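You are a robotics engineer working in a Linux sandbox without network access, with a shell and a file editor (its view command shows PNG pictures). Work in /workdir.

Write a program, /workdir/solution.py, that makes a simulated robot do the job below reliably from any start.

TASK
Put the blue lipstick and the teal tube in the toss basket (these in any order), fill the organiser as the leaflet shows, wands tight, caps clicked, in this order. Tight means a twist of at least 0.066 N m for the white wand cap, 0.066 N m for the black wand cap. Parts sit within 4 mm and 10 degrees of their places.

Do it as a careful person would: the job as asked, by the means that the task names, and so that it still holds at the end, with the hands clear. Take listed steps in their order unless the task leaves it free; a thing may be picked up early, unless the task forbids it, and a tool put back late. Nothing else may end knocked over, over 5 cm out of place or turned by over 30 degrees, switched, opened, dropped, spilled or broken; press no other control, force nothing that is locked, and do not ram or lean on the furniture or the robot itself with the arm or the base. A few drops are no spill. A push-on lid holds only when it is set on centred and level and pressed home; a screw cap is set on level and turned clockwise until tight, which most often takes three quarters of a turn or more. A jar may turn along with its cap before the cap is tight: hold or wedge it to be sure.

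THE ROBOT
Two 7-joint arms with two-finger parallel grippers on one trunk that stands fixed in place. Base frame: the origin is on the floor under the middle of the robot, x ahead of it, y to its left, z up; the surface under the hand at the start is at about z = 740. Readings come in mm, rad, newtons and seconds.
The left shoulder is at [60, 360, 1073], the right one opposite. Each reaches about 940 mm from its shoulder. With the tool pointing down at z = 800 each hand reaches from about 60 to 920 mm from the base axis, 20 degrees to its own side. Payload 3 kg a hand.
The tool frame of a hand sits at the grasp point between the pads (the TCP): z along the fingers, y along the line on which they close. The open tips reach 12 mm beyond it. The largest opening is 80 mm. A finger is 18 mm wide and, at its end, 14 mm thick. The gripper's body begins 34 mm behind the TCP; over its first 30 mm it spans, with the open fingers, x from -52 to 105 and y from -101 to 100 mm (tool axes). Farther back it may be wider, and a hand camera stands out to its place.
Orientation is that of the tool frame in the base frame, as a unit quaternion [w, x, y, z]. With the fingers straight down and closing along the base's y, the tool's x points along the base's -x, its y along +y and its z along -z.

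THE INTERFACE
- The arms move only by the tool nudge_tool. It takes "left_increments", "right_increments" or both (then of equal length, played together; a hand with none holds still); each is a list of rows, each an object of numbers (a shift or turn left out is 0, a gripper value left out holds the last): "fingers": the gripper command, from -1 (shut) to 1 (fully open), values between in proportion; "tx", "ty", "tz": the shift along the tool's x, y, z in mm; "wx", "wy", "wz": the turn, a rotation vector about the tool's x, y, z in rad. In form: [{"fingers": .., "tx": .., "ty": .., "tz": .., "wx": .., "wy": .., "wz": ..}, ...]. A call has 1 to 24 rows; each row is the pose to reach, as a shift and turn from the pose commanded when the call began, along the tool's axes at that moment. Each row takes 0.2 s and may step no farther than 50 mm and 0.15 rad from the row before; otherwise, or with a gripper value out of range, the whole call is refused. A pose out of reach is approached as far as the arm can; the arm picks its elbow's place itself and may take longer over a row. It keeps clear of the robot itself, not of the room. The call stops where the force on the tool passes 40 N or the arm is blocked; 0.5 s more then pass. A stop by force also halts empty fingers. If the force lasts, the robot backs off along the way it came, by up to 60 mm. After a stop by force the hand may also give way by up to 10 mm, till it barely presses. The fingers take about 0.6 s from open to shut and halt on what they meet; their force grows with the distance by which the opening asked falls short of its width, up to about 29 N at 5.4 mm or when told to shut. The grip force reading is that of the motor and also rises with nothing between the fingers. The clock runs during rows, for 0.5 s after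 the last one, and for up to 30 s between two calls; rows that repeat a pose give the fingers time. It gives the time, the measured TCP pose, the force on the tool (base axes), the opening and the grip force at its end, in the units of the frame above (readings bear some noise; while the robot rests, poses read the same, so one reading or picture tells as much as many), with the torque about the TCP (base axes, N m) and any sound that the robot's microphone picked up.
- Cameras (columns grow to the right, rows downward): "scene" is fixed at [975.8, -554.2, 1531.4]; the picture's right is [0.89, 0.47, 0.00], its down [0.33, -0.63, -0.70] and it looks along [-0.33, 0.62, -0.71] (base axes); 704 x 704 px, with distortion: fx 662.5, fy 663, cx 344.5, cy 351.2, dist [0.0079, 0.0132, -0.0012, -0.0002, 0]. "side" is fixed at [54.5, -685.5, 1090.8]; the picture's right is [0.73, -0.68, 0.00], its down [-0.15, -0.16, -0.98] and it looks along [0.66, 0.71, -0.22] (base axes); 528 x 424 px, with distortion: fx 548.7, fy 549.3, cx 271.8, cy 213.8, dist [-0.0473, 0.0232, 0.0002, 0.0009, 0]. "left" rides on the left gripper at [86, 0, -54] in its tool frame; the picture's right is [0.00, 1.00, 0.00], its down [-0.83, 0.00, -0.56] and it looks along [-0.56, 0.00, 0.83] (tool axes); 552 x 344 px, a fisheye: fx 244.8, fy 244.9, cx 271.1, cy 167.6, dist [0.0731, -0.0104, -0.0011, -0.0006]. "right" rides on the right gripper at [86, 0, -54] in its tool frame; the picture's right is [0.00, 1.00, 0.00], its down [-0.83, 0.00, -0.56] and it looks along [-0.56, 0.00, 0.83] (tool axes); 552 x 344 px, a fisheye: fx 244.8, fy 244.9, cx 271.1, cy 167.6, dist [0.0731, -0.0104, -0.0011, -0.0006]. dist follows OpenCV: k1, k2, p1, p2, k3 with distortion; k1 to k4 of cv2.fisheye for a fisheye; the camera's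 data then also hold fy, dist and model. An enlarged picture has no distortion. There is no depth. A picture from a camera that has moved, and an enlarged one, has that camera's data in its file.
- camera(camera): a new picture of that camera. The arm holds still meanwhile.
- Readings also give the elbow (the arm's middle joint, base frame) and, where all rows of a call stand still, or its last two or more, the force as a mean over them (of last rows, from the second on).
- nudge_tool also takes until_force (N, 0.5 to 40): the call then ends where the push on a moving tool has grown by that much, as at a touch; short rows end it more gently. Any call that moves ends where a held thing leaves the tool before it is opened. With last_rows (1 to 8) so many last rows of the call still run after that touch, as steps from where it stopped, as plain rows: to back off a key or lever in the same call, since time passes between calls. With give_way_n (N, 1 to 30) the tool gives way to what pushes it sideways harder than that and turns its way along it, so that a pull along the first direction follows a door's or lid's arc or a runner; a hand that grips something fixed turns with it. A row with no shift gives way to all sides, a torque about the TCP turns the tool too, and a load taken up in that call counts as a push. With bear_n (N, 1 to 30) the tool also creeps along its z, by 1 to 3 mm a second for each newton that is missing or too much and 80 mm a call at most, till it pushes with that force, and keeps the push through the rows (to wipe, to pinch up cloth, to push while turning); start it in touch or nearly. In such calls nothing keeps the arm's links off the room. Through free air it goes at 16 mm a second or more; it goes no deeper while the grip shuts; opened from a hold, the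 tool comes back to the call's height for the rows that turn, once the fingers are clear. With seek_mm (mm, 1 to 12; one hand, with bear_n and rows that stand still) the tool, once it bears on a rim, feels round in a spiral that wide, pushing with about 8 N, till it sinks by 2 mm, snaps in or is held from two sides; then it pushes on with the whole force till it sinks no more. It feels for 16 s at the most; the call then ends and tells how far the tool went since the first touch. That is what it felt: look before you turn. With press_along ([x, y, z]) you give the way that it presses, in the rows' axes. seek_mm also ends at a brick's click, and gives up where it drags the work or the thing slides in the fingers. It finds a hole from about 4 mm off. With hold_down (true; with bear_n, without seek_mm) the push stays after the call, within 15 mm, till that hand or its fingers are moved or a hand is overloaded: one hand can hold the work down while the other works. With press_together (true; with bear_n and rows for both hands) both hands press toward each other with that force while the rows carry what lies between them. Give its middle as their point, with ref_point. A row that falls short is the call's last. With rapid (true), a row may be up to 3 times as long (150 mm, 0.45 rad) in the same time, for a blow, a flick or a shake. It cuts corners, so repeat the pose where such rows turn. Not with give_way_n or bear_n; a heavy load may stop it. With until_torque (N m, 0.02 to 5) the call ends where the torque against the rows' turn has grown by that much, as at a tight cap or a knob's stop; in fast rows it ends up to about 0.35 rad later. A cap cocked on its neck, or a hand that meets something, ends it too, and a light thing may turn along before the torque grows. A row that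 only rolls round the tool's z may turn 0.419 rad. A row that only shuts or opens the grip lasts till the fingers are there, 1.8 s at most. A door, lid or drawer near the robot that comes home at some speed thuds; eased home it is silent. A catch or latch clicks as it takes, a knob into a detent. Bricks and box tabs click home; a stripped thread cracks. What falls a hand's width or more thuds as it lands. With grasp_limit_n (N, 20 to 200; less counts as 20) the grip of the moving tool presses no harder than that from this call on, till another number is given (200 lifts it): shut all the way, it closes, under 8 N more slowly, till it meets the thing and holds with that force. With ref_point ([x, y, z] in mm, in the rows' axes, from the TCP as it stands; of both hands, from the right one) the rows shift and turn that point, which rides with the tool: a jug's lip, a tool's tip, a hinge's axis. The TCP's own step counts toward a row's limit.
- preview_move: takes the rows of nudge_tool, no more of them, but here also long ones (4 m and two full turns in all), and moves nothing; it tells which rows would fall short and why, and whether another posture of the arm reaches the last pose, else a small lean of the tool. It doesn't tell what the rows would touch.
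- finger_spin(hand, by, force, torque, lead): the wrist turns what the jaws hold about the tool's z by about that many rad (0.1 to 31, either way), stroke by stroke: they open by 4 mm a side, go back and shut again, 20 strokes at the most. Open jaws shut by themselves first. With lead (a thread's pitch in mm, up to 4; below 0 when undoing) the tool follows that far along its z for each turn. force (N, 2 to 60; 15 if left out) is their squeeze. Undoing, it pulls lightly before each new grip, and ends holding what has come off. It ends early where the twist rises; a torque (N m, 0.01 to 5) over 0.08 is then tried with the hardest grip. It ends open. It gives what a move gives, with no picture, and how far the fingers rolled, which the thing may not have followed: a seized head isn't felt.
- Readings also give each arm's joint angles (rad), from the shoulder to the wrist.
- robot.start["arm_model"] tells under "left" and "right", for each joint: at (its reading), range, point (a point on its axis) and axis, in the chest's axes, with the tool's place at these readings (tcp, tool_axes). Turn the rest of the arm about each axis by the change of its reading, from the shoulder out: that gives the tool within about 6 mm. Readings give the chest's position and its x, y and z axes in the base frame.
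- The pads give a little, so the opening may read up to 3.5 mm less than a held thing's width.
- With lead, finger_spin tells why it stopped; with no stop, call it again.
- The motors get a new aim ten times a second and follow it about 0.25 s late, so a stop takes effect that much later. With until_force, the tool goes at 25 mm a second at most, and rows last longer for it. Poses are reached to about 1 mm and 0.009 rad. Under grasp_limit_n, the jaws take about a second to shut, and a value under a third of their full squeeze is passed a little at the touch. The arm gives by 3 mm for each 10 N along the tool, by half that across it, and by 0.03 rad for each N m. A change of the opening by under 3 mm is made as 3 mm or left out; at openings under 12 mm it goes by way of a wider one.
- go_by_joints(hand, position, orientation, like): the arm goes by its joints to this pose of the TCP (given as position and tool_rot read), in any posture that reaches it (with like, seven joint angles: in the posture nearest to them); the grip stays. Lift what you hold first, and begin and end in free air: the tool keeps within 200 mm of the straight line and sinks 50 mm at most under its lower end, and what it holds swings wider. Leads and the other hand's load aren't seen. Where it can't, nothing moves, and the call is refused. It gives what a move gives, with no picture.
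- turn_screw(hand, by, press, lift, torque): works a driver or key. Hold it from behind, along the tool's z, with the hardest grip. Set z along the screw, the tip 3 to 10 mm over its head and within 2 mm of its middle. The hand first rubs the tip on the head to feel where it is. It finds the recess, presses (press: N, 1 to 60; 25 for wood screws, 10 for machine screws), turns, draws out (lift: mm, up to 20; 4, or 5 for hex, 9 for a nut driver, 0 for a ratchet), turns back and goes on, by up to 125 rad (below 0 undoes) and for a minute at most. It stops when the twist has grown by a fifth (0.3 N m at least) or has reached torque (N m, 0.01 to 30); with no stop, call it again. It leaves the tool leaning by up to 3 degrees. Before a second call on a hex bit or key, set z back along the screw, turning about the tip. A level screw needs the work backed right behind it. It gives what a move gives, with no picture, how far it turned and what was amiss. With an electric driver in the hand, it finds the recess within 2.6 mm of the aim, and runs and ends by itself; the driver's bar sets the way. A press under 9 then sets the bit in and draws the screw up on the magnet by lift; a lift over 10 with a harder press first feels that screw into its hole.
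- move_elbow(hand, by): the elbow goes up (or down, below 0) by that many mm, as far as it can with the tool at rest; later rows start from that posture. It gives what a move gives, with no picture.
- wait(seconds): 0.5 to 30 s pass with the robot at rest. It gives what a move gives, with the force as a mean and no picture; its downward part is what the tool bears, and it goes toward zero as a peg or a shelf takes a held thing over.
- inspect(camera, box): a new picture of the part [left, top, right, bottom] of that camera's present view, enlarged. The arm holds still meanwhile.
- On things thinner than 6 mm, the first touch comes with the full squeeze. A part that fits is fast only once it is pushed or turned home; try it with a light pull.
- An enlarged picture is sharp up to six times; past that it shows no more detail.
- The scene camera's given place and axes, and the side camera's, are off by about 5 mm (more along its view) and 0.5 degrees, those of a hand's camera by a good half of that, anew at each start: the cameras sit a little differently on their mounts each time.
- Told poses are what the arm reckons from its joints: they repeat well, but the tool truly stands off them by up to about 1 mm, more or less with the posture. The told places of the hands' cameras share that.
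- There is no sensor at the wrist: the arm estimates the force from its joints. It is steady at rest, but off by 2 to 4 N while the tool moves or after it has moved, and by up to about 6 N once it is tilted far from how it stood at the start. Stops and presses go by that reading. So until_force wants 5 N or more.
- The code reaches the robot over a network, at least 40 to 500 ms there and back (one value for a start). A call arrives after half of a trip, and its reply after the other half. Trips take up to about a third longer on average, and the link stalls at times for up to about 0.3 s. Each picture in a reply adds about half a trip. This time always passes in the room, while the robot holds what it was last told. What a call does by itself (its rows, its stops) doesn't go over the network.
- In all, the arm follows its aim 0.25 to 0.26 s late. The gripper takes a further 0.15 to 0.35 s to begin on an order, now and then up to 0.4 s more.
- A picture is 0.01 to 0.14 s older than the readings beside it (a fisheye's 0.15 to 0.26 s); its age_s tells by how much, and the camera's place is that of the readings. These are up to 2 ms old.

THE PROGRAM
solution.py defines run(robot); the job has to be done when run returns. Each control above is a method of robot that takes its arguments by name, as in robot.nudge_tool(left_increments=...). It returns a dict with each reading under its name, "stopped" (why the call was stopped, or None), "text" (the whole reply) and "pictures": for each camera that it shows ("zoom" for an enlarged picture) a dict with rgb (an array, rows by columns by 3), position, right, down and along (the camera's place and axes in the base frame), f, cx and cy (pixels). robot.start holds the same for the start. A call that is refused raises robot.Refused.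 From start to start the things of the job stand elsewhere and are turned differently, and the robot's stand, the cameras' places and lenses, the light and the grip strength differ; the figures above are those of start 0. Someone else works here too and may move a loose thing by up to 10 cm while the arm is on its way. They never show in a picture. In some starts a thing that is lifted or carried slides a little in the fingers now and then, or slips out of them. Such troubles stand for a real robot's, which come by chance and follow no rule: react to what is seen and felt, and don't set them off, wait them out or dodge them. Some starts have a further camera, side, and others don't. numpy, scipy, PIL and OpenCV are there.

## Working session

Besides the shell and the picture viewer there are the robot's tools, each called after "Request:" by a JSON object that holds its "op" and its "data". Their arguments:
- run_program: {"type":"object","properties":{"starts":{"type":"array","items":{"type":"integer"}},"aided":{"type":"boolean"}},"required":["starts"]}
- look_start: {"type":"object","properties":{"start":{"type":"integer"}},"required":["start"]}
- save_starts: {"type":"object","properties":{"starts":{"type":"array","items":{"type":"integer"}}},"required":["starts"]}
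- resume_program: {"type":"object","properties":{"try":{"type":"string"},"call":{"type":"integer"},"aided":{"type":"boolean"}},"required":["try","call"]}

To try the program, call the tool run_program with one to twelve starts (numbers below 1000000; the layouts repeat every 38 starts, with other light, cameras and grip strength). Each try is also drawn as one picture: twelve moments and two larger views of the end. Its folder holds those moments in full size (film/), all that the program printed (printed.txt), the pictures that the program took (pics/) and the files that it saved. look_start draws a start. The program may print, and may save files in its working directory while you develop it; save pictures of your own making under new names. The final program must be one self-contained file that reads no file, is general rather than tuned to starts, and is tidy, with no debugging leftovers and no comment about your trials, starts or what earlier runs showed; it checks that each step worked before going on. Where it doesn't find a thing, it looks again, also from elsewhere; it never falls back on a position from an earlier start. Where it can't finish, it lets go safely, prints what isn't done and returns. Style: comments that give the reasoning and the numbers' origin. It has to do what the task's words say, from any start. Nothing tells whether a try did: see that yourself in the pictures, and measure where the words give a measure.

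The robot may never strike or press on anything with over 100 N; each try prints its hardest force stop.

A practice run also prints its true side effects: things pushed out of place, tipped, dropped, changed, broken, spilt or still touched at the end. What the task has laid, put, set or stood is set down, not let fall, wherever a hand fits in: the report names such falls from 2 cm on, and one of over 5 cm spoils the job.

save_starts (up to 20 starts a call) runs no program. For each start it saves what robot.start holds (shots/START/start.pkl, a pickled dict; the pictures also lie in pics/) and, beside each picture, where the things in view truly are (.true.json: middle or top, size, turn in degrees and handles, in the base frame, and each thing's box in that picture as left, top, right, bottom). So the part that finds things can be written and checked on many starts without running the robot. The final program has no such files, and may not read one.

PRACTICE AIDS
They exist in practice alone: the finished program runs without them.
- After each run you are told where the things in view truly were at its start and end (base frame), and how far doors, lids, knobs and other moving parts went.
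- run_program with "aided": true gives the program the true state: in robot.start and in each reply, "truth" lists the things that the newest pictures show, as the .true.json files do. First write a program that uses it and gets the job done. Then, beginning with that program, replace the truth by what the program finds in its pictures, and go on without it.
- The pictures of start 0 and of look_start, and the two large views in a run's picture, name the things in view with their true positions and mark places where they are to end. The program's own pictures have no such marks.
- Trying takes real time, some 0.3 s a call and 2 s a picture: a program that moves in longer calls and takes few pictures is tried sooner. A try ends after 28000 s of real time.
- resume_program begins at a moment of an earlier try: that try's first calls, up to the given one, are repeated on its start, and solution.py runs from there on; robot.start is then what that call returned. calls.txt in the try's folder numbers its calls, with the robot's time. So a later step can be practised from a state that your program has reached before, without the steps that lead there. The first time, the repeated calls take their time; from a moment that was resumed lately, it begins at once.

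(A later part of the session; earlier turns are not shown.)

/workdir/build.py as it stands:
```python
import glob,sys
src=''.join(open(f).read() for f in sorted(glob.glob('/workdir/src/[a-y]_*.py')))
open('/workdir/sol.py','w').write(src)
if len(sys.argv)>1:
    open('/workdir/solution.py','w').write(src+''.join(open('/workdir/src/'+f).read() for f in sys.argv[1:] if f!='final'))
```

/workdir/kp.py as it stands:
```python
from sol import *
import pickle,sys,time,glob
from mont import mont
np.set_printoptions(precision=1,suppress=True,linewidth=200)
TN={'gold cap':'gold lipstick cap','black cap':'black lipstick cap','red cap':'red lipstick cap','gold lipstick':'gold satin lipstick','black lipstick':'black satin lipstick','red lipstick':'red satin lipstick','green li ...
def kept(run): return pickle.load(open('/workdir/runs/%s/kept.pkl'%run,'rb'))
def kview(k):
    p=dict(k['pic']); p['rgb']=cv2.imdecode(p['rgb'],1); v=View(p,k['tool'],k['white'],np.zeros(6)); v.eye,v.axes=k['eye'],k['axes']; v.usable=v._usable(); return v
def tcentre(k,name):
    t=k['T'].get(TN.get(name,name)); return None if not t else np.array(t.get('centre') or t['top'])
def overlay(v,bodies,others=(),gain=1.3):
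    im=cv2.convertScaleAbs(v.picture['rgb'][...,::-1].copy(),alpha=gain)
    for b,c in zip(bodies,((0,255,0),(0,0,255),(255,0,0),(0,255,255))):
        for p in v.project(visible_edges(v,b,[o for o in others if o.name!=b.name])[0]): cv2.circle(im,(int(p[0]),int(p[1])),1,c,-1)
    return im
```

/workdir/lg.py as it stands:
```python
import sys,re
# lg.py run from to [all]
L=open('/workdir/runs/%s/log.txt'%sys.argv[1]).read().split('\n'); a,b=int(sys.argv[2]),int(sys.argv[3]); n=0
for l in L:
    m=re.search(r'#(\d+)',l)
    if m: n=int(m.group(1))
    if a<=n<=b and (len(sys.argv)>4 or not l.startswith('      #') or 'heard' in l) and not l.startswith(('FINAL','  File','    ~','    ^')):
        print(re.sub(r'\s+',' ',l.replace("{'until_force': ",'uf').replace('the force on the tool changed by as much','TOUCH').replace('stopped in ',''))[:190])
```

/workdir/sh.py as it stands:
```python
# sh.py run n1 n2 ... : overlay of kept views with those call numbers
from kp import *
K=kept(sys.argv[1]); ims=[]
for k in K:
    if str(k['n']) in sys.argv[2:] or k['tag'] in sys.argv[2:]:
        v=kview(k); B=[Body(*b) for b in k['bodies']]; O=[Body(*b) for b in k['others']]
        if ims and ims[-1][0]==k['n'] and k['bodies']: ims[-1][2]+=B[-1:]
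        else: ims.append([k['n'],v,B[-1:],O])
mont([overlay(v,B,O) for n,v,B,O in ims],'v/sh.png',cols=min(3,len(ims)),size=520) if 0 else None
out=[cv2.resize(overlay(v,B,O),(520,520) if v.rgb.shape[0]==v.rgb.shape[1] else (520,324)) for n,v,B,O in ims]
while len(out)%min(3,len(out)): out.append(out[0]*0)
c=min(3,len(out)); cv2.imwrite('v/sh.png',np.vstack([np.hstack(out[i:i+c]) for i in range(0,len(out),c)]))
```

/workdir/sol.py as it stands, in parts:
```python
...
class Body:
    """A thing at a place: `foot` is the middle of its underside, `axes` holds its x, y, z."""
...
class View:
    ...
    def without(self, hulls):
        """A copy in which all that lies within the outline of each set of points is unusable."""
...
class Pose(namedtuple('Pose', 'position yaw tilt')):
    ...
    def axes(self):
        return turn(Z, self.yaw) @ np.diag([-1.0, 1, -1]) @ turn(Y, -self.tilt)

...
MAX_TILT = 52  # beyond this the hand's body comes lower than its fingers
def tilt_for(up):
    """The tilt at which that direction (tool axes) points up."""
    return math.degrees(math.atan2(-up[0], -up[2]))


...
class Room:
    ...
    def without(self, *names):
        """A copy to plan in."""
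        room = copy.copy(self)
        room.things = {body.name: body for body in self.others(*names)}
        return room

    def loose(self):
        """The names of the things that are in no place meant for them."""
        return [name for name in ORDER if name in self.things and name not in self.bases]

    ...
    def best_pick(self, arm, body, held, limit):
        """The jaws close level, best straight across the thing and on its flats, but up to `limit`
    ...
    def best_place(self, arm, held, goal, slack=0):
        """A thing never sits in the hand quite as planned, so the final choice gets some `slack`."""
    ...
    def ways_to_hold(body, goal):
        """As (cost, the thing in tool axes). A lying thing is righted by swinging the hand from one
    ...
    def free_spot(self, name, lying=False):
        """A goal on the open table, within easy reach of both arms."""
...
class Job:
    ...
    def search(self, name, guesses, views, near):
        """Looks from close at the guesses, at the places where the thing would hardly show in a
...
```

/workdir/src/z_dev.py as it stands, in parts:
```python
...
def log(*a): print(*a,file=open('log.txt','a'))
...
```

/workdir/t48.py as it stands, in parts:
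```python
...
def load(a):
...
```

```bash
cd /workdir && python - <<'E'
import glob,re,numpy as np
n=0;bad=[];real=0
for f in sorted(glob.glob('runs/0[2-3]*/log.txt')):
    if int(f[5:8])<20: continue
    for l in open(f):
        m=re.search(r'#(\d+) examine_load (.*) q ([\d.]+) shift \[(.*?)\] err \[(.*?)\]',l)
        if m:
            n+=1; sh=np.array(m[4].split(),float); e=np.array(m[5].split(),float)
            if abs(sh[2])>1.8 and abs(e[2])<2.5: real+=1
            if abs(e[2])>2.5: bad.append((f[5:-8],m[1],m[2],m[3],sh,e))
print(n,real,len(bad))
for b in bad[:70]: print(*b)
E
python sh.py 030_start124 465 468
```

```text
1285 28 25
020_start2 296 purple lip cream 0.43 [-0.1 -0.1  0.2] [-1.9  2.4 -2.9]
022_start16 156 pink lip cream 0.66 [ 2.  -0.3 -3. ] [ 1.6 -4.4 -3.3]
022_start5 296 white wand cap 0.74 [-0.6 -0.7  3. ] [ 1.3 -0.5  2.9]
022_start5 300 white wand cap 0.81 [-0.2 -0.  -0.4] [ 1.3 -0.6  3.1]
022_start7 302 white wand cap 0.64 [ 0.1  1.  -4.9] [-2.8  0.4 -5.8]
023_start28 341 brown lip cream 0.53 [ -1.1  -0.3 -11.9] [-1.2 -1.2  7.7]
023_start5 289 white wand cap 0.67 [-0.7 -0.3  3.3] [ 1.  -1.3  3.6]
023_start5 292 white wand cap 0.73 [0.1 0.  0.2] [ 0.8 -1.   3.7]
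024_start27 334 black wand cap 0.79 [ -1.    0.7 -12.8] [-121.6  136.   100.3]
025_start33 612 gold lipstick 0.43 [-0.9  0.7  6.3] [1.2 3.1 6. ]
026_start1 212 pink lip cream 0.64 [ -0.1   0.1 -15.5] [-0.1 -1.1  3.6]
027_start79 172 pink lip cream 0.75 [ 0.4 -0.5  0.1] [-0.2  0.1 -2.6]
027_start82 385 black wand cap 0.78 [ 0.6  0.9 -1. ] [-34.  226.4 112.6]
027_start82 388 black wand cap 0.80 [ 0.8 -0.2  0. ] [-17.  228.8  73.4]
027_start87 443 pink lip cream 0.65 [ -1.  -0. -16.] [-0.4  0.2  4.2]
028_start101 403 white wand cap 0.56 [0.1 0.2 0.5] [-1.4 -1.5  3. ]
028_start103 499 black wand cap 0.77 [-1.   1.4  0.5] [-121.7  138.8  113.9]
028_start103 503 black wand cap 0.82 [-0.   0.8  0.4] [-120.9  140.    73.2]
030_start124 468 white wand cap 0.54 [ 0.3  1.  -8. ] [-0.5  1.1 -6.9]
030_start124 481 white wand cap 0.32 [-0.  -0.4 -0.2] [ 0.2  1.  -7.2]
030_start124 524 white wand cap 0.31 [-0.  -0.1  0. ] [ 0.3  0.5 -7.2]
030_start124 567 white wand cap 0.33 [-0.2 -0.4 -0. ] [ 0.1  0.2 -7.2]
030_start124 609 white wand cap 0.31 [-0.  -0.1  0.5] [ 1.1  0.4 -7.1]
030_start124 654 white wand cap 0.33 [ 0.2  0.3 -0. ] [ 1.4 -0.3 -7. ]
030_start124 695 white wand cap 0.34 [ 0.  -0.2 -0.2] [ 1.3  0.2 -7.2]Traceback (most recent call last):
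  File "/workdir/sh.py", line 10, in <module>
    out=[cv2.resize(overlay(v,B,O),(520,520) if v.rgb.shape[0]==v.rgb.shape[1] else (520,324)) for n,v,B,O in ims]
                                                ^^^^^
AttributeError: 'View' object has no attribute 'rgb'
```

View /workdir/v/sh.png

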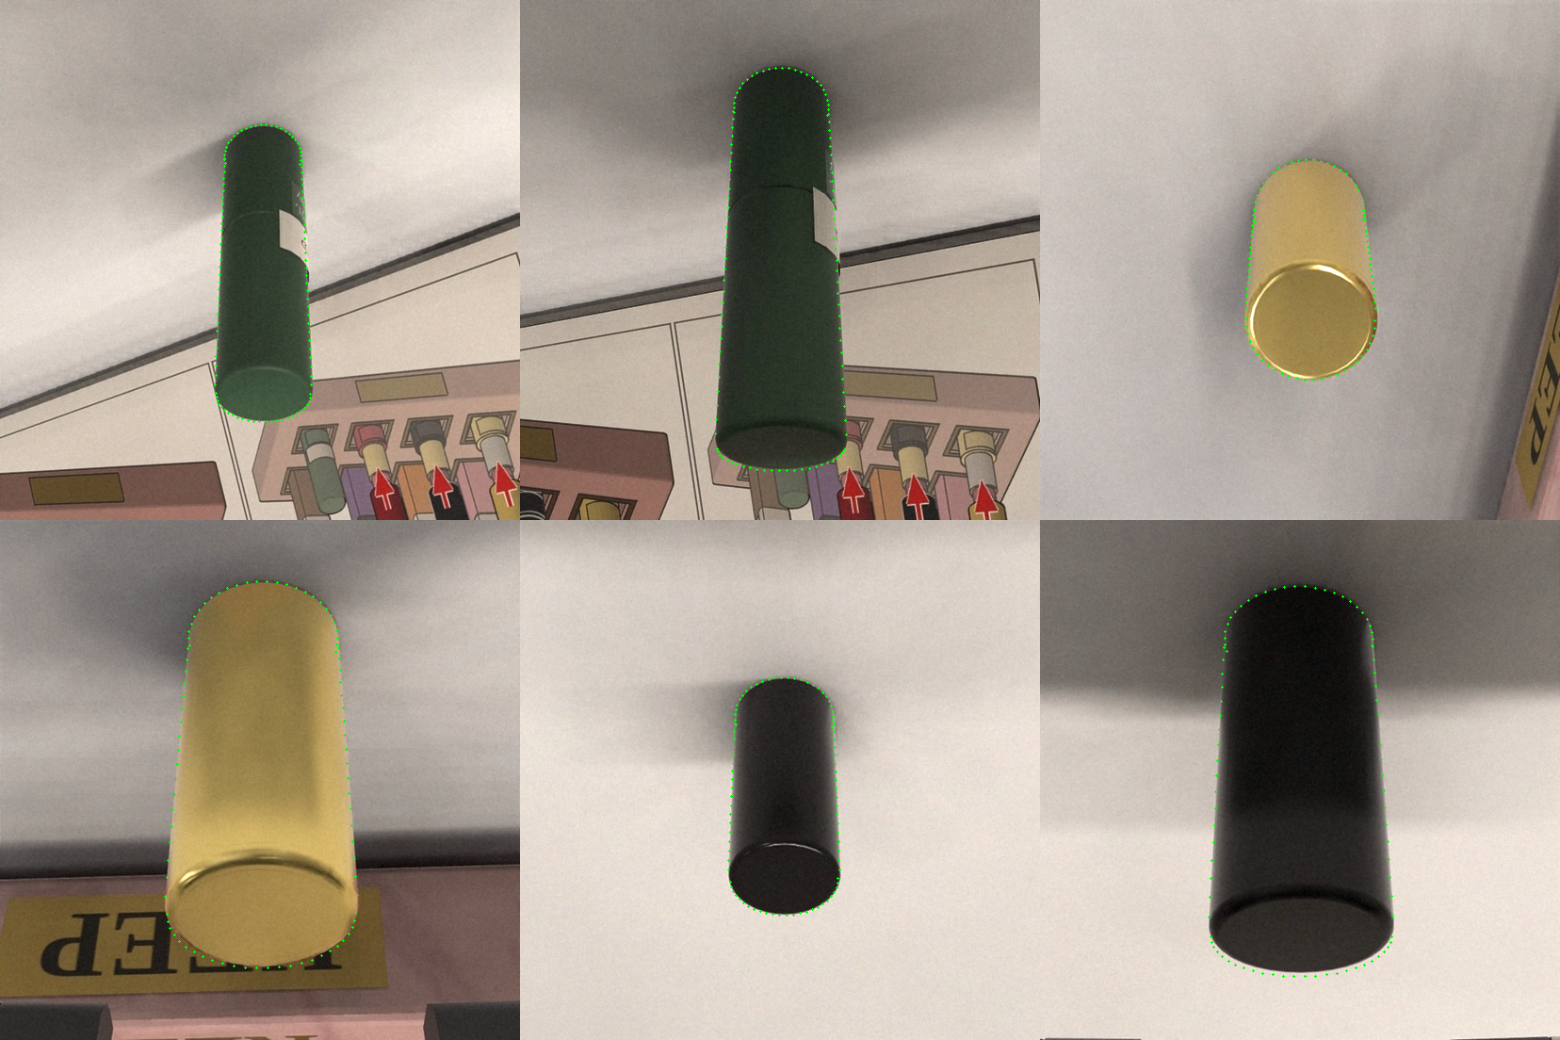

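```bash
cd /workdir && cat sh.py; sed -i 's/v\.rgb/v.picture["rgb"]/g' sh.py; grep -n "def overlay" -A14 *.py | head -40; python lg.py 026_start1 203 222; python lg.py 027_start87 435 452
```

```text
# sh.py run n1 n2 ... : overlay of kept views with those call numbers
from kp import *
K=kept(sys.argv[1]); ims=[]
for k in K:
    if str(k['n']) in sys.argv[2:] or k['tag'] in sys.argv[2:]:
        v=kview(k); B=[Body(*b) for b in k['bodies']]; O=[Body(*b) for b in k['others']]
        if ims and ims[-1][0]==k['n'] and k['bodies']: ims[-1][2]+=B[-1:]
        else: ims.append([k['n'],v,B[-1:],O])
mont([overlay(v,B,O) for n,v,B,O in ims],'v/sh.png',cols=min(3,len(ims)),size=520) if 0 else None
out=[cv2.resize(overlay(v,B,O),(520,520) if v.rgb.shape[0]==v.rgb.shape[1] else (520,324)) for n,v,B,O in ims]
while len(out)%min(3,len(out)): out.append(out[0]*0)
c=min(3,len(out)); cv2.imwrite('v/sh.png',np.vstack([np.hstack(out[i:i+c]) for i in range(0,len(out),c)]))
kp.py:11:def overlay(v,bodies,others=(),gain=1.3):
kp.py-12-    im=cv2.convertScaleAbs(v.picture['rgb'][...,::-1].copy(),alpha=gain)
kp.py-13-    for b,c in zip(bodies,((0,255,0),(0,0,255),(255,0,0),(0,255,255))):
kp.py-14-        for p in v.project(visible_edges(v,b,[o for o in others if o.name!=b.name])[0]): cv2.circle(im,(int(p[0]),int(p[1])),1,c,-1)
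kp.py-15-    return im
--
off.py:13:def overlay(v,bodies,others=(),k=1,flip=True):
off.py-14-    im=cv2.convertScaleAbs(cv2.resize(v.picture['rgb'][...,::-1],None,fx=k,fy=k,interpolation=cv2.INTER_CUBIC),alpha=1.25)
off.py-15-    for b,c in zip(bodies,[(0,255,0),(255,128,0),(0,0,255),(255,0,255)]*9):
off.py-16-        p,t=visible_edges(v,b,[o for o in others if o.name!=b.name])
off.py-17-        for q in v.project(p): cv2.circle(im,tuple(np.rint(((q+.5)*k-.5)*8).astype(int)),8,c,-1,cv2.LINE_AA,3)
off.py-18-    return im[::-1,::-1].copy() if flip else im
off.py-19-def oldviews(f):
off.py-20-    M=pickle.load(open('mounts.pkl','rb')); d=data(f); W={}
off.py-21-    for h in HANDS:
off.py-22-        W[h]=np.median(np.concatenate([r['pic']['rgb'][60:220:4,100:450:4].reshape(-1,3) for r in d['rec'] if r['kind']=='survey' and r['hand']==h]),0)
off.py-23-    for r in d['rec']: r['v']=View(r['pic'],(*r['pose'],80),W[r['hand']],M[f,r['hand']])
off.py-24-    return d
off.py-25-def newviews(f,cal=True):
off.py-26-    d=data(f); M=pickle.load(open('mounts.pkl','rb'))
off.py-27-    W={h:np.median(np.concatenate([r['pic']['rgb'][60:220:4,100:450:4].reshape(-1,3) for r in d['rec'] if r['kind']=='survey' and r['hand']==h]),0) for h in HANDS}
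 #204 examine pink lip cream q 0.71 shift [-0.1 -0.2 0. ] err [-0.3 -0.7 -0. ] dyaw -0 ttilt 0
 gripped True 18.4
 put to organiser [692.3 113.2 750. ] 
 #212 examine_load pink lip cream q 0.64 shift [ -0.1 0.1 -15.5] err [-0.1 -1.1 3.6] dyaw -1 ttilt 0
 #212 examine organiser q 0.91 shift [-0.4 -0.1 -0. ] err [-0.9 -1. -0. ] dyaw -0 ttilt 0
 #216 examine_load pink lip cream q 0.85 shift [-0.5 0.2 -3.7] err [-1.2 -1.1 -0. ] dyaw -0 ttilt 0
 #216 examine organiser q 0.84 shift [ 0.2 -0.2 -0. ] err [-0.7 -1.2 -0. ] dyaw -0 ttilt 0
 #435 examine pink lip cream q 0.74 shift [-0.4 0.1 0. ] err [-0.9 1. -0. ] dyaw 1 ttilt 0
 gripped True 18.3
 put to organiser [512.1 109.8 750. ] 
 ~~ #441 slid pink lip cream [-0. 4.1 -0.9] tilt 0 expected 0 foot z 862 held 5s
 #443 examine_load pink lip cream q 0.65 shift [ -1. -0. -16.] err [-0.4 0.2 4.2] dyaw -1 ttilt 0
 #443 examine organiser q 0.96 shift [-0.5 0.2 0. ] err [-0.5 -0.1 0. ] dyaw -0 ttilt 0
 #446 examine_load pink lip cream q 0.75 shift [-0.1 -0.9 -4.5] err [-0. -0.1 -0.1] dyaw -0 ttilt 0
 #446 examine organiser q 0.96 shift [-0. -0.2 0. ] err [-0.5 -0.3 0. ] dyaw -0 ttilt 0
```

```bash
cd /workdir && grep -nE "TROUBLE|!!|~~|DROP|search|anyhow|found|push|drag|unwind|Trace|^==" runs/030_start107/log.txt | cut -c1-260 | head -60; echo; grep -nE "TROUBLE|!!|~~|DROP|search|anyhow|found|push|drag|unwind|Trace|^==" runs/030_start111/log.txt | cut -c1-260 | head -40
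```

```text
35:  found [821.3 123.9 740. ] missing [] []
36:== #70 t=118 teal tube
59:== #96 t=196 blue lipstick
83:== #120 t=244 pink lip cream
115:== #154 t=293 orange lip cream
146:== #185 t=333 purple lip cream
178:== #216 t=383 brown lip cream
210:== #248 t=428 white wand cap
225:  DROP #262 white wand cap row 8 of 15 from foot [714.4 -82.4 807.3] to hand [547.6, 278.7, 950.4]
227:   !! #263 moved black lipstick cap [770. 204. 762.] -> [786. 202. 750.] tilt 89 yaw 88.0
228:   ~~ #263 slid white wand cap [ 143.1  166.8 -131.3] tilt 180 expected 0 foot z 870 held 5s
229:  TROUBLE #263 the white wand cap slipped out of the fingers
252:  search white wand cap 0 {'name': 'white wand cap', 'centre': [750.0, 195.0, 783.0], 'size': [19.0, 19.0, 86.0], 'yaw': 104.0, 'tilt': 180, 'foot_top_z': [740.0, 826.0]}
259:  TROUBLE #318 the left arm fell short of a pose
261:  unwind #320 left [-0.251, -0.773, -0.23, 2.854, -0.183, 1.058, -0.33] []
266:    #328 anyhow white wand cap [556.1 253.4 771.7] 1 q 0.33 lean 91 [526.8 226.3 767.4] err [-223.2   31.3  -15.6] dyaw -35 ttilt 180
273:    #342 anyhow white wand cap [614. 628. 810.] 0 q 0.14 lean 90 [621.2 677.3 779.7] err [-128.8  482.3   -3.3] dyaw -5 ttilt 180
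281:    #359 anyhow white wand cap [650. 648. 750.] 0 q 0.23 lean 66 [625.9 673.2 775.9] err [-124.1  478.2   -7.1] dyaw 25 ttilt 180
287:    #372 anyhow white wand cap [754. 160. 790.] 0 q 0.20 lean 90 [797.7 198.4 749.7] err [ 47.7   3.4 -33.3] dyaw 5 ttilt 180
293:    #385 anyhow white wand cap [754. 200. 810.] 0 q 0.70 lean 180 [750.4 194.9 782.5] err [ 0.4 -0.1 -0.5] dyaw -22 ttilt 180
294:  searched white wand cap None err [ 0.4 -0.1 -0.5] dyaw -22 ttilt 180
295:  search black cap 1 {'name': 'black lipstick cap', 'centre': [786.0, 202.0, 750.0], 'size': [20.0, 20.0, 44.0], 'yaw': 88.0, 'tilt': 89, 'foot_top_z': [737.0, 763.0]}
298:    #392 anyhow black cap [822.3 675.8 762. ] 1 q 0.32 lean 30 [840.4 662.1 790. ] err [ 54.4 460.1  40. ] dyaw 0 ttilt 89
303:    #405 anyhow black cap [766. 212. 750.] 0 q 0.81 lean 90 [786.  201.8 749.7] err [-0.  -0.2 -0.3] dyaw -0 ttilt 89
304:  searched black cap None err [-0.  -0.2 -0.3] dyaw -0 ttilt 89
305:  found [821.3 123.9 740. ] missing [] [('white wand cap', None, 'lean 180', 'err [ 0.4 -0.1 -0.5] dyaw -22 ttilt 180'), ('black cap', None, 'lean 90', 'err [-0.  -0.2 -0.3] dyaw -0 ttilt 89')]
306:== #405 t=786 white wand cap
307:  push white wand cap
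308:  TROUBLE #405 no hand can get at the white wand cap
332:  search white wand cap 0 {'name': 'white wand cap', 'centre': [750.0, 195.0, 783.0], 'size': [19.0, 19.0, 86.0], 'yaw': 104.0, 'tilt': 180, 'foot_top_z': [740.0, 826.0]}
339:    #464 anyhow white wand cap [750.5 195.  819.5] 1 q 0.69 lean 180 [750.3 194.8 782.5] err [ 0.3 -0.2 -0.5] dyaw -23 ttilt 180
340:  searched white wand cap None err [ 0.3 -0.2 -0.5] dyaw -23 ttilt 180
341:  search black cap 1 {'name': 'black lipstick cap', 'centre': [786.0, 202.0, 750.0], 'size': [20.0, 20.0, 44.0], 'yaw': 88.0, 'tilt': 89, 'foot_top_z': [737.0, 763.0]}
347:    #477 anyhow black cap [792.9 199.9 762. ] 1 q 0.84 lean 90 [786.1 201.8 749.7] err [ 0.1 -0.2 -0.3] dyaw -0 ttilt 89
348:  searched black cap None err [ 0.1 -0.2 -0.3] dyaw -0 ttilt 89
349:  found [821.3 123.9 740. ] missing [] [('white wand cap', None, 'lean 180', 'err [ 0.3 -0.2 -0.5] dyaw -23 ttilt 180'), ('black cap', None, 'lean 90', 'err [ 0.1 -0.2 -0.3] dyaw -0 ttilt 89')]
350:== #477 t=968 white wand cap
351:  push white wand cap
352:  TROUBLE #477 no hand can get at the white wand cap
376:  search white wand cap 0 {'name': 'white wand cap', 'centre': [750.0, 195.0, 783.0], 'size': [19.0, 19.0, 86.0], 'yaw': 104.0, 'tilt': 180, 'foot_top_z': [740.0, 826.0]}
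383:    #537 anyhow white wand cap [750.3 195.  819.5] 1 q 0.66 lean 180 [750.4 195.  782.5] err [ 0.4 -0.  -0.5] dyaw -23 ttilt 180
384:  searched white wand cap None err [ 0.4 -0.  -0.5] dyaw -23 ttilt 180
385:  search black cap 1 {'name': 'black lipstick cap', 'centre': [786.0, 202.0, 750.0], 'size': [20.0, 20.0, 44.0], 'yaw': 88.0, 'tilt': 89, 'foot_top_z': [737.0, 763.0]}
392:    #552 anyhow black cap [798.1 200.2 762. ] 1 q 0.86 lean 90 [786.2 201.8 749.7] err [ 0.2 -0.2 -0.3] dyaw -0 ttilt 89
393:  searched black cap None err [ 0.2 -0.2 -0.3] dyaw -0 ttilt 89
394:  found [821.3 123.9 740. ] missing [] [('white wand cap', None, 'lean 180', 'err [ 0.4 -0.  -0.5] dyaw -23 ttilt 180'), ('black cap', None, 'lean 90', 'err [ 0.2 -0.2 -0.3] dyaw -0 ttilt 89')]
395:== #552 t=1149 white wand cap
396:  push white wand cap
397:  TROUBLE #552 no hand can get at the white wand cap
421:  search white wand cap 0 {'name': 'white wand cap', 'centre': [750.0, 195.0, 783.0], 'size': [19.0, 19.0, 86.0], 'yaw': 104.0, 'tilt': 180, 'foot_top_z': [740.0, 826.0]}
428:    #612 anyhow white wand cap [750.4 195.1 819.5] 1 q 0.70 lean 180 [750.4 195.  782.5] err [ 0.4 -0.  -0.5] dyaw -23 ttilt 180
429:  searched white wand cap None err [ 0.4 -0.  -0.5] dyaw -23 ttilt 180
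430:  search black cap 1 {'name': 'black lipstick cap', 'centre': [786.0, 202.0, 750.0], 'size': [20.0, 20.0, 44.0], 'yaw': 88.0, 'tilt': 89, 'foot_top_z': [737.0, 763.0]}
437:    #626 anyhow black cap [794.9 200.3 762. ] 1 q 0.83 lean 90 [786.4 202.  749.7] err [ 0.4 -0.  -0.3] dyaw 0 ttilt 89
438:  searched black cap None err [ 0.4 -0.  -0.3] dyaw 0 ttilt 89
439:  found [821.3 123.9 740. ] missing [] [('white wand cap', None, 'lean 180', 'err [ 0.4 -0.  -0.5] dyaw -23 ttilt 180'), ('black cap', None, 'lean 90', 'err [ 0.4 -0.  -0.3] dyaw 0 ttilt 89')]
440:== #626 t=1330 white wand cap
441:  push white wand cap
442:  TROUBLE #626 no hand can get at the white wand cap

35:  found [871.2  70.  740. ] missing [] []
36:== #71 t=143 teal tube
49:  DROP #84 teal tube row 7 of 18 from foot [841.7 276.2 759.7] to hand [665.4, 21.3, 918.0]
51:   ~~ #85 slid teal tube [  41.4   66.1 -155.2] tilt 98 expected 1 foot z 860 held 5s
52:  TROUBLE #85 the teal tube slipped out of the fingers
75:  search teal tube 0 {'name': 'teal tube', 'centre': [725.0, 74.0, 746.0], 'size': [27.0, 19.0, 82.0], 'yaw': -15.0, 'tilt': 98, 'foot_top_z': [731.0, 762.0]}
88:    #152 anyhow teal tube [718.  84. 750.] 0 q 0.57 lean 98 [723.9  72.9 746.6] err [-1.1 -1.1  0.6] dyaw 90 ttilt 98
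89:  searched teal tube None err [-1.1 -1.1  0.6] dyaw 90 ttilt 98
90:  found [871.2  70.  740. ] missing [] [('teal tube', None, 'lean 98', 'err [-1.1 -1.1  0.6] dyaw 90 ttilt 98')]
91:== #152 t=365 teal tube
101:   !! #162 moved teal tube [725.  74. 746.] -> [707.  75. 746.] tilt 98 yaw -36.0
106:   ~~ #165 slid teal tube [ 4.2 -1.1  1. ] tilt 134 expected 114 foot z 912 held 6s
108:  TROUBLE #169 the basket is not seen where it was
110:  TROUBLE #169 the basket is not seen where it was
113:  TROUBLE #171 the hand has no room to put the teal tube
116:  TROUBLE #174 the hand has no room to put the teal tube
119:  TROUBLE #176 the hand has no room to put the teal tube
122:  TROUBLE #178 the hand has no room to put the teal tube
125:  TROUBLE #180 the hand has no room to put the teal tube
127:   !! #181 moved toss basket [ 560. -147.  742.] -> [ 568. -137.  742.] tilt None yaw -119.0
128:   ~~ #181 slid teal tube [-18.8  -5.7   3.7] tilt 112 expected 120 foot z 780 held 36s
130:   !! #184 moved teal tube [ 562. -138.  762.] -> [ 560. -138.  749.] tilt 98 yaw 160.0
```

```bash
cd /workdir && python lg.py 030_start111 152 200 a; python sh.py 030_start111 156 161 169
```

```text
 #152 anyhow teal tube [718. 84. 750.] 0 q 0.57 lean 98 [723.9 72.9 746.6] err [-1.1 -1.1 0.6] dyaw 90 ttilt 98
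 searched teal tube None err [-1.1 -1.1 0.6] dyaw 90 ttilt 98
 found [871.2 70. 740. ] missing [] [('teal tube', None, 'lean 98', 'err [-1.1 -1.1 0.6] dyaw 90 ttilt 98')]
== #152 t=365 teal tube
 #153 l 21 rows [723.5, 73.3, 890.0] y-60 F [-0.8, -0.6, -0.7] M 0.1 gap 79.7 J 0.1 0.5 -0.4 -0.4 e1241 
 #155 examine teal tube q 0.61 shift [ 0. -0.2 0. ] err [-1.1 -1.3 0.6] dyaw 90 ttilt 98
 grip teal tube left [732.6 106.6 756.7] yaw -146 tilt -0 cost 8.0
 #156 l 3 rows f=0.40 [723.5, 73.4, 890.0] y-60 F [-0.8, -0.5, -0.4] M 0.08 gap 55.7 J 0.1 0.5 -0.4 -0.4 e1241 
 #157 l 18 rows [732.7, 106.4, 786.5] y-146 F [-0.1, -0.5, -0.9] M 0.09 gap 55.7 J -0.1 0.6 -0.7 -1.8 e1176 
 #159 examine teal tube q 0.53 shift [-0.2 0.4 0. ] err [-1.1 -0.9 0.6] dyaw -90 ttilt 98
 #160 l 1 rows [732.0, 106.9, 784.6] y-146 F [1.0, -0.1, -0.6] M 0.13 gap 55.7 J -0.1 0.6 -0.7 -1.8 e1176 
 #161 l 6 rows uf8} [732.4, 106.9, 756.2] y-146 F [0.8, -1.2, 0.5] M 0.19 gap 55.7 J -0.1 0.6 -0.7 -1.8 e1159 
 #162 l 3 rows {'grasp_limit_n': 20} f=-1.00 [732.8, 106.9, 756.5] y-145 F [1.8, -1.2, 0.6] M 0.26 gap 20.2 J -0.1 0.6 -0.7 -1.8 e1159 
 !! #162 moved teal tube [725. 74. 746.] -> [707. 75. 746.] tilt 98 yaw -36.0
 gripped True 20.2
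 #164 l 3 rows [731.8, 107.0, 776.0] y-145 F [-0.5, -3.2, -2.7] M 0.25 gap 19.7 J -0.1 0.6 -0.7 -1.8 e1172 
 put to basket [ 541.6 -180.9 784. ] lean 120
 #165 l 24 rows [604.5, -83.5, 914.7] y-4 F [0.3, 0.8, -0.2] M 0.17 gap 19.2 J 0.4 0.4 -0.1 0.7 e1234 
 ~~ #165 slid teal tube [ 4.2 -1.1 1. ] tilt 134 expected 114 foot z 912 held 6s
 #166 l 14 rows [544.9, -175.2, 867.0] y63 F [-0.2, 1.1, 0.4] M 0.09 gap 19.2 J 0.5 0.3 0.2 1.7 e1248 
 TROUBLE #169 the basket is not seen where it was
 #169 examine basket q 0.34 shift [0.4 0.7 0. ] err [-0.7 0.7 -2. ] dyaw -1 ttilt None
 TROUBLE #169 the basket is not seen where it was
 #171 l 8 rows [545.4, -174.8, 940.5] y63 F [0.0, 0.4, -0.6] M 0.1 gap 19.2 J 0.5 0.3 0.2 1.7 e1278 
 put to None [430. -80. 740.] lean 0
 TROUBLE #171 the hand has no room to put the teal tube
 #174 l 1 rows [545.3, -175.0, 941.5] y63 F [0.2, 0.4, -0.8] M 0.09 gap 19.2 J 0.5 0.3 0.2 1.7 e1279 
 put to None [430. -80. 740.] lean 0
 TROUBLE #174 the hand has no room to put the teal tube
 #176 l 1 rows [545.5, -174.9, 942.7] y63 F [0.0, 0.3, -1.9] M 0.12 gap 19.2 J 0.5 0.3 0.2 1.7 e1278 
 put to None [430. -80. 740.] lean 0
 TROUBLE #176 the hand has no room to put the teal tube
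 #178 l 1 rows [545.2, -175.0, 943.6] y63 F [0.4, -0.3, -2.1] M 0.12 gap 19.2 J 0.5 0.3 0.2 1.7 e1278 
 put to None [430. -80. 740.] lean 0
 TROUBLE #178 the hand has no room to put the teal tube
 #180 l 1 rows [544.7, -175.9, 944.4] y63 F [-0.2, -0.7, -1.4] M 0.11 gap 19.2 J 0.5 0.3 0.2 1.7 e1278 
 put to None [430. -80. 740.] lean 0
 TROUBLE #180 the hand has no room to put the teal tube
 #181 l 22 rows uf6} [545.4, -174.8, 781.7] y63 F [-0.4, 0.8, -0.2] M 0.16 gap 18.0 J 0.5 0.3 0.2 1.7 e1201 ['row 18 (left hand): the force on the tool changed by as muc']
 !! #181 moved toss basket [ 560. -147. 742.] -> [ 568. -137. 742.] tilt None yaw -119.0
 ~~ #181 slid teal tube [-18.8 -5.7 3.7] tilt 112 expected 120 foot z 780 held 36s
 #184 l 3 rows f=-0.40 [544.5, -174.4, 781.8] y63 F [0.3, 0.8, -0.3] M 0.13 gap 24.0 J 0.5 0.3 0.2 1.7 e1201 
 !! #184 moved teal tube [ 562. -138. 762.] -> [ 560. -138. 749.] tilt 98 yaw 160.0
 #185 l 16 rows [545.4, -174.6, 939.8] y63 F [0.6, 1.1, -0.9] M 0.07 gap 24.0 J 0.5 0.3 0.2 1.7 e1279 
 #186 l 21 rows [331.6, 499.6, 1031.1] y-0 F [0.2, -0.3, -0.6] M 0.12 gap 24.0 J -0.2 -0.3 -0.2 -0.3 e1353 
END done 0 186 459.9
```

View /workdir/v/sh.png

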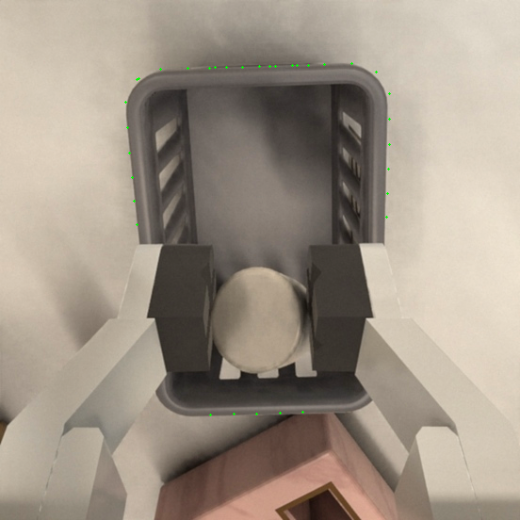

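```bash
cd /workdir && cat t48.py t51.py kp.py; python - <<'E'
import glob,re,numpy as np
L=[]
for f in sorted(glob.glob('runs/0[1-3]*/log.txt')):
    if int(f[5:8])<17: continue
    for l in open(f):
        m=re.search(r'#(\d+) examine basket q ([\d.]+) shift \[(.*?)\] err \[(.*?)\]',l)
        if m: L.append((float(m[2]),round(np.linalg.norm(np.array(m[4].split(),float)[:2]),1),f[5:-8],m[1]))
L.sort(); print(len(L),L[:20])
E
```

```text
from t43 import *
import t24,sol
def load(a):
    if ':' in a:
        run,n=a.split(':'); k=[k for k in kept(run) if k['tag']=='anyhow' and k['n']==int(n)][0]; N=int(run.split('start')[1]); name=k['bodies'][0][0]
        T={x[0]:Body(*x) for x in k['others']+k['bodies']}; bases=None
    else:
        N,name,T,bases=pickle.load(open('v/nogrip%s.pkl'%a,'rb')); T={n:Body(n,*x) for n,x in T.items()}
    v=sol.View; F_,R=t24.room(N); sol.View=v; R.things.clear(); R.things.update(T); R.bases=bases or {}
    if not bases:
        for m in ORDER:
            if m in T: R.admit(T[m])
    return R,name
PL=lambda p:'%s yaw %.0f tilt %.0f cost %.1f'%(p.arm.hand,p.pose.yaw,p.pose.tilt,p.cost) if p.arm else 'none'
if __name__=='__main__':
  for a in sys.argv[1:]:
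    R,n=load(a); t0=time.time(); g,p=R.route(n); print(a,n,'route',g.base,g.lean,PL(p),'%.0fs'%(time.time()-t0),flush=True)
    if p.cost>HARD: bl=R.blockers(n,lambda r:r.route(n)[1].cost); print('  blockers',bl,'%.0fs'%(time.time()-t0),flush=True)
    if p.cost==math.inf and not bl:
        p,s=R.best_push(n); print('  push',PL(p),s,'%.0fs'%(time.time()-t0),flush=True)
        if p.cost>HARD: print('  blockers',R.blockers(n,lambda r:r.best_push(n)[0].cost),'%.0fs'%(time.time()-t0),flush=True)
import pickle,mock,sol
from sol import *
K=pickle.load(open('runs/028_start96/kept.pkl','rb')); k=[x for x in K if x['n']==663][-1]
F=mock.Fake(20,0,0,None); sol.View=mock.V; arms=[Arm(F,h) for h in HANDS]
R=Room(arms); R.things.update({n:Body(n,f,a) for n,f,a in k['others']}); R.leaflet=(np.array([840,10,740.]),np.eye(3)); R.sheet=leaflet_points(*R.leaflet)
n='black wand cap'; g=R.goal(n,WANDS[n]); pts=R.nearby(g.foot,n)
for grip in (82,83,84):
  for tilt in (33,34,35,36):
    held=in_hand(n,grip,tilt); p=holding(held,g.foot,-10); c=clearances(p,hand_boxes(24),pts); print(grip,tilt,c.round(1),clearances(arms[1].wrist(p),FOREARM,pts),'%.0f %.0f'%(arms[1].stretch(p),arms[1].stretch(p.shifted(110*Z))),'%.1f'%R.best_place(arms[1],held,g).cost)
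from sol import *
import pickle,sys,time,glob
from mont import mont
np.set_printoptions(precision=1,suppress=True,linewidth=200)
TN={'gold cap':'gold lipstick cap','black cap':'black lipstick cap','red cap':'red lipstick cap','gold lipstick':'gold satin lipstick','black lipstick':'black satin lipstick','red lipstick':'red satin lipstick','green lipstick':'green satin lipstick','organiser':'marble organiser','basket':'toss basket'}
def kept(run): return pickle.load(open('/workdir/runs/%s/kept.pkl'%run,'rb'))
def kview(k):
    p=dict(k['pic']); p['rgb']=cv2.imdecode(p['rgb'],1); v=View(p,k['tool'],k['white'],np.zeros(6)); v.eye,v.axes=k['eye'],k['axes']; v.usable=v._usable(); return v
def tcentre(k,name):
    t=k['T'].get(TN.get(name,name)); return None if not t else np.array(t.get('centre') or t['top'])
def overlay(v,bodies,others=(),gain=1.3):
    im=cv2.convertScaleAbs(v.picture['rgb'][...,::-1].copy(),alpha=gain)
    for b,c in zip(bodies,((0,255,0),(0,0,255),(255,0,0),(0,255,255))):
        for p in v.project(visible_edges(v,b,[o for o in others if o.name!=b.name])[0]): cv2.circle(im,(int(p[0]),int(p[1])),1,c,-1)
    return im
117 [(0.34, np.float64(1.0), '030_start111', '169'), (0.37, np.float64(1.3), '024_start24', '86'), (0.39, np.float64(1.0), '030_start108', '128'), (0.42, np.float64(0.6), '030_start124', '104'), (0.46, np.float64(1.5), '023_start8', '87'), (0.47, np.float64(0.6), '027_start89', '129'), (0.47, np.float64(0.7), '022_start7', '103'), (0.47, np.float64(0.7), '024_start30', '86'), (0.47, np.float64(1.7), '030_start113', '111'), (0.49, np.float64(1.6), '023_start28', '168'), (0.49, np.float64(1.6), '027_start85', '130'), (0.5, np.float64(1.0), '022_start28', '124'), (0.5, np.float64(2.1), '023_start16', '100'), (0.51, np.float64(0.1), '030_start136',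 '301'), (0.51, np.float64(0.8), '028_start101', '193'), (0.51, np.float64(1.0), '025_start35', '85'), (0.51, np.float64(1.0), '030_start109', '193'), (0.51, np.float64(1.7), '028_start103', '192'), (0.52, np.float64(0.6), '024_start27', '111'), (0.52, np.float64(1.2), '022_start23', '115')]
```

```bash
cd /workdir && export OMP_NUM_THREADS=1 && python build.py && cat > t52.py <<'E'
from t48 import *
R,n=load('030_start107:385'); R.things.pop('black cap',None)
k=[k for k in kept('030_start107') if k['tag']=='anyhow' and k['n']==405][0]; R.things['black cap']=Body(*k['bodies'][0])
print(R.leaflet[0],{m:b.middle.round() for m,b in R.things.items()})
b=R.things[n]; goal=R.free_spot(n,True); print(goal)
ways=[(c,h) for c,h in R.ways_to_hold(b,goal) if abs(abs(tilt_for(h.axes[:,2]))-b.lean)<MAX_TILT]
for c,h in ways:
    print('%.1f'%c,'grip %.0f'%(-h.foot@h.axes[:,2]),'tilt %.0f'%tilt_for(h.axes[:,2]),[('%.1f'%R.best_place(a,h,goal).cost,'%.1f'%R.best_pick(a,b,h,45).cost,'%.1f'%R.without(*[m for m in R.loose() if m!=n]).best_pick(a,b,h,45).cost) for a in R.arms])
E
python t52.py
```

```text
Traceback (most recent call last):
  File "/workdir/t52.py", line 4, in <module>
    print(R.leaflet[0],{m:b.middle.round() for m,b in R.things.items()})
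          ~~~~~~~~~^^^
TypeError: 'NoneType' object is not subscriptable
```

```bash
cd /workdir && export OMP_NUM_THREADS=1 && cat t24.py | head -30; sed -i 's/R.leaflet\[0\],/R.sheet[:,0].min(),/' t52.py; python t52.py
```

```text
from mock import *
np.set_printoptions(precision=1,suppress=True)
def room(n):
    F=Fake(n,0,0,None); sol.View=V; arms=[Arm(F,h) for h in HANDS]; R=Room(arms); R.things.update(F.B); R.sheet=F.sheet; R.bases.update({w:'stand' for w in WANDS}); R.update(R.things['stand']); grid=table_grid(np.arange(370,900,10.),np.arange(-350,500,10.)).reshape(-1,3); R.clear=grid[~under_leaflet(F.leaflet,grid,40)]; return F,R
def brute(R,name,grips,skip=()):
    b=R.things[name]; pts=R.nearby(b.foot,name,*skip); out=[]
    for arm in R.arms:
        for grip in grips:
            best=(-99,)
            for tilt in range(-60,61,3):
                for ahead in(0,4,8):
                    h=in_hand(name,grip,tilt,ahead*np.sign(tilt))
                    for yaw in range(-270,270,4):
                        p=holding(h,b.foot,yaw)
                        if arm.reaches(p):
                            c=clearances(p,hand_boxes(opening(b,p) if grip<66 else 18),pts).min()
                            if c>best[0]: best=(round(c,1),'tilt',tilt,'ahead',ahead,'yaw',yaw,'skew',round(wrap(yaw-b.yaw,90)),'str',round(arm.stretch(p)))
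            print('  ',arm.hand,grip,skip,best)
if __name__=='__main__':
  for n in map(int,sys.argv[1:]):
    F,R=room(n); print(n,R.things['purple lip cream'].foot,R.things['stand'].foot)
    for x in('pink lip cream','orange lip cream'): R.forget(x)
    brute(R,'purple lip cream',(62,69)); brute(R,'purple lip cream',(62,),('white wand cap',))
807.4606160404005 {'organiser': array([550., 189., 755.]), 'basket': array([ 508., -142.,  767.]), 'stand': array([ 713., -103.,  769.]), 'black wand cap': array([ 715., -125.,  795.]), 'teal tube': array([ 488., -154.,  783.]), 'blue lipstick': array([ 529., -130.,  772.]), 'pink lip cream': array([556., 253., 783.]), 'orange lip cream': array([568., 215., 799.]), 'purple lip cream': array([580., 179., 783.]), 'brown lip cream': array([593., 141., 799.]), 'gold cap': array([770., 156., 762.]), 'gold lipstick': array([573., 348., 774.]), 'red cap': array([677., 286., 762.]), 'red lipstick': array([703.,   1., 774.]), 'green lipstick': array([667., 151., 778.]), 'black lipstick': array([465., 400., 774.]), 'white wand cap': array([750., 195., 782.]), 'black cap': array([786., 202., 750.])}
Goal(base=None, foot=array([460. ,   0. , 749.7]), yaw=180, entry=740.0, lean=90)
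0.2 grip 50 tilt 130 [('inf', 'inf', '1.3'), ('inf', 'inf', 'inf')]
0.2 grip 50 tilt 140 [('inf', 'inf', '0.8'), ('inf', 'inf', 'inf')]
0.2 grip 50 tilt -140 [('inf', '4.7', '3.5'), ('inf', 'inf', 'inf')]
0.2 grip 50 tilt -130 [('4.3', 'inf', 'inf'), ('4.3', 'inf', 'inf')]
0.0 grip 59 tilt 130 [('inf', 'inf', 'inf'), ('inf', 'inf', 'inf')]
0.0 grip 59 tilt 140 [('inf', 'inf', '1.2'), ('inf', 'inf', 'inf')]
0.0 grip 59 tilt -130 [('3.7', 'inf', 'inf'), ('3.7', 'inf', 'inf')]
0.0 grip 68 tilt 130 [('inf', 'inf', 'inf'), ('inf', 'inf', 'inf')]
0.0 grip 68 tilt 140 [('inf', 'inf', '3.1'), ('inf', 'inf', 'inf')]
0.0 grip 68 tilt -130 [('3.3', 'inf', 'inf'), ('3.3', 'inf', 'inf')]
0.2 grip 77 tilt 130 [('inf', 'inf', 'inf'), ('inf', 'inf', 'inf')]
0.2 grip 77 tilt 140 [('inf', 'inf', 'inf'), ('inf', 'inf', 'inf')]
0.2 grip 77 tilt -130 [('3.2', 'inf', 'inf'), ('3.2', 'inf', 'inf')]
```

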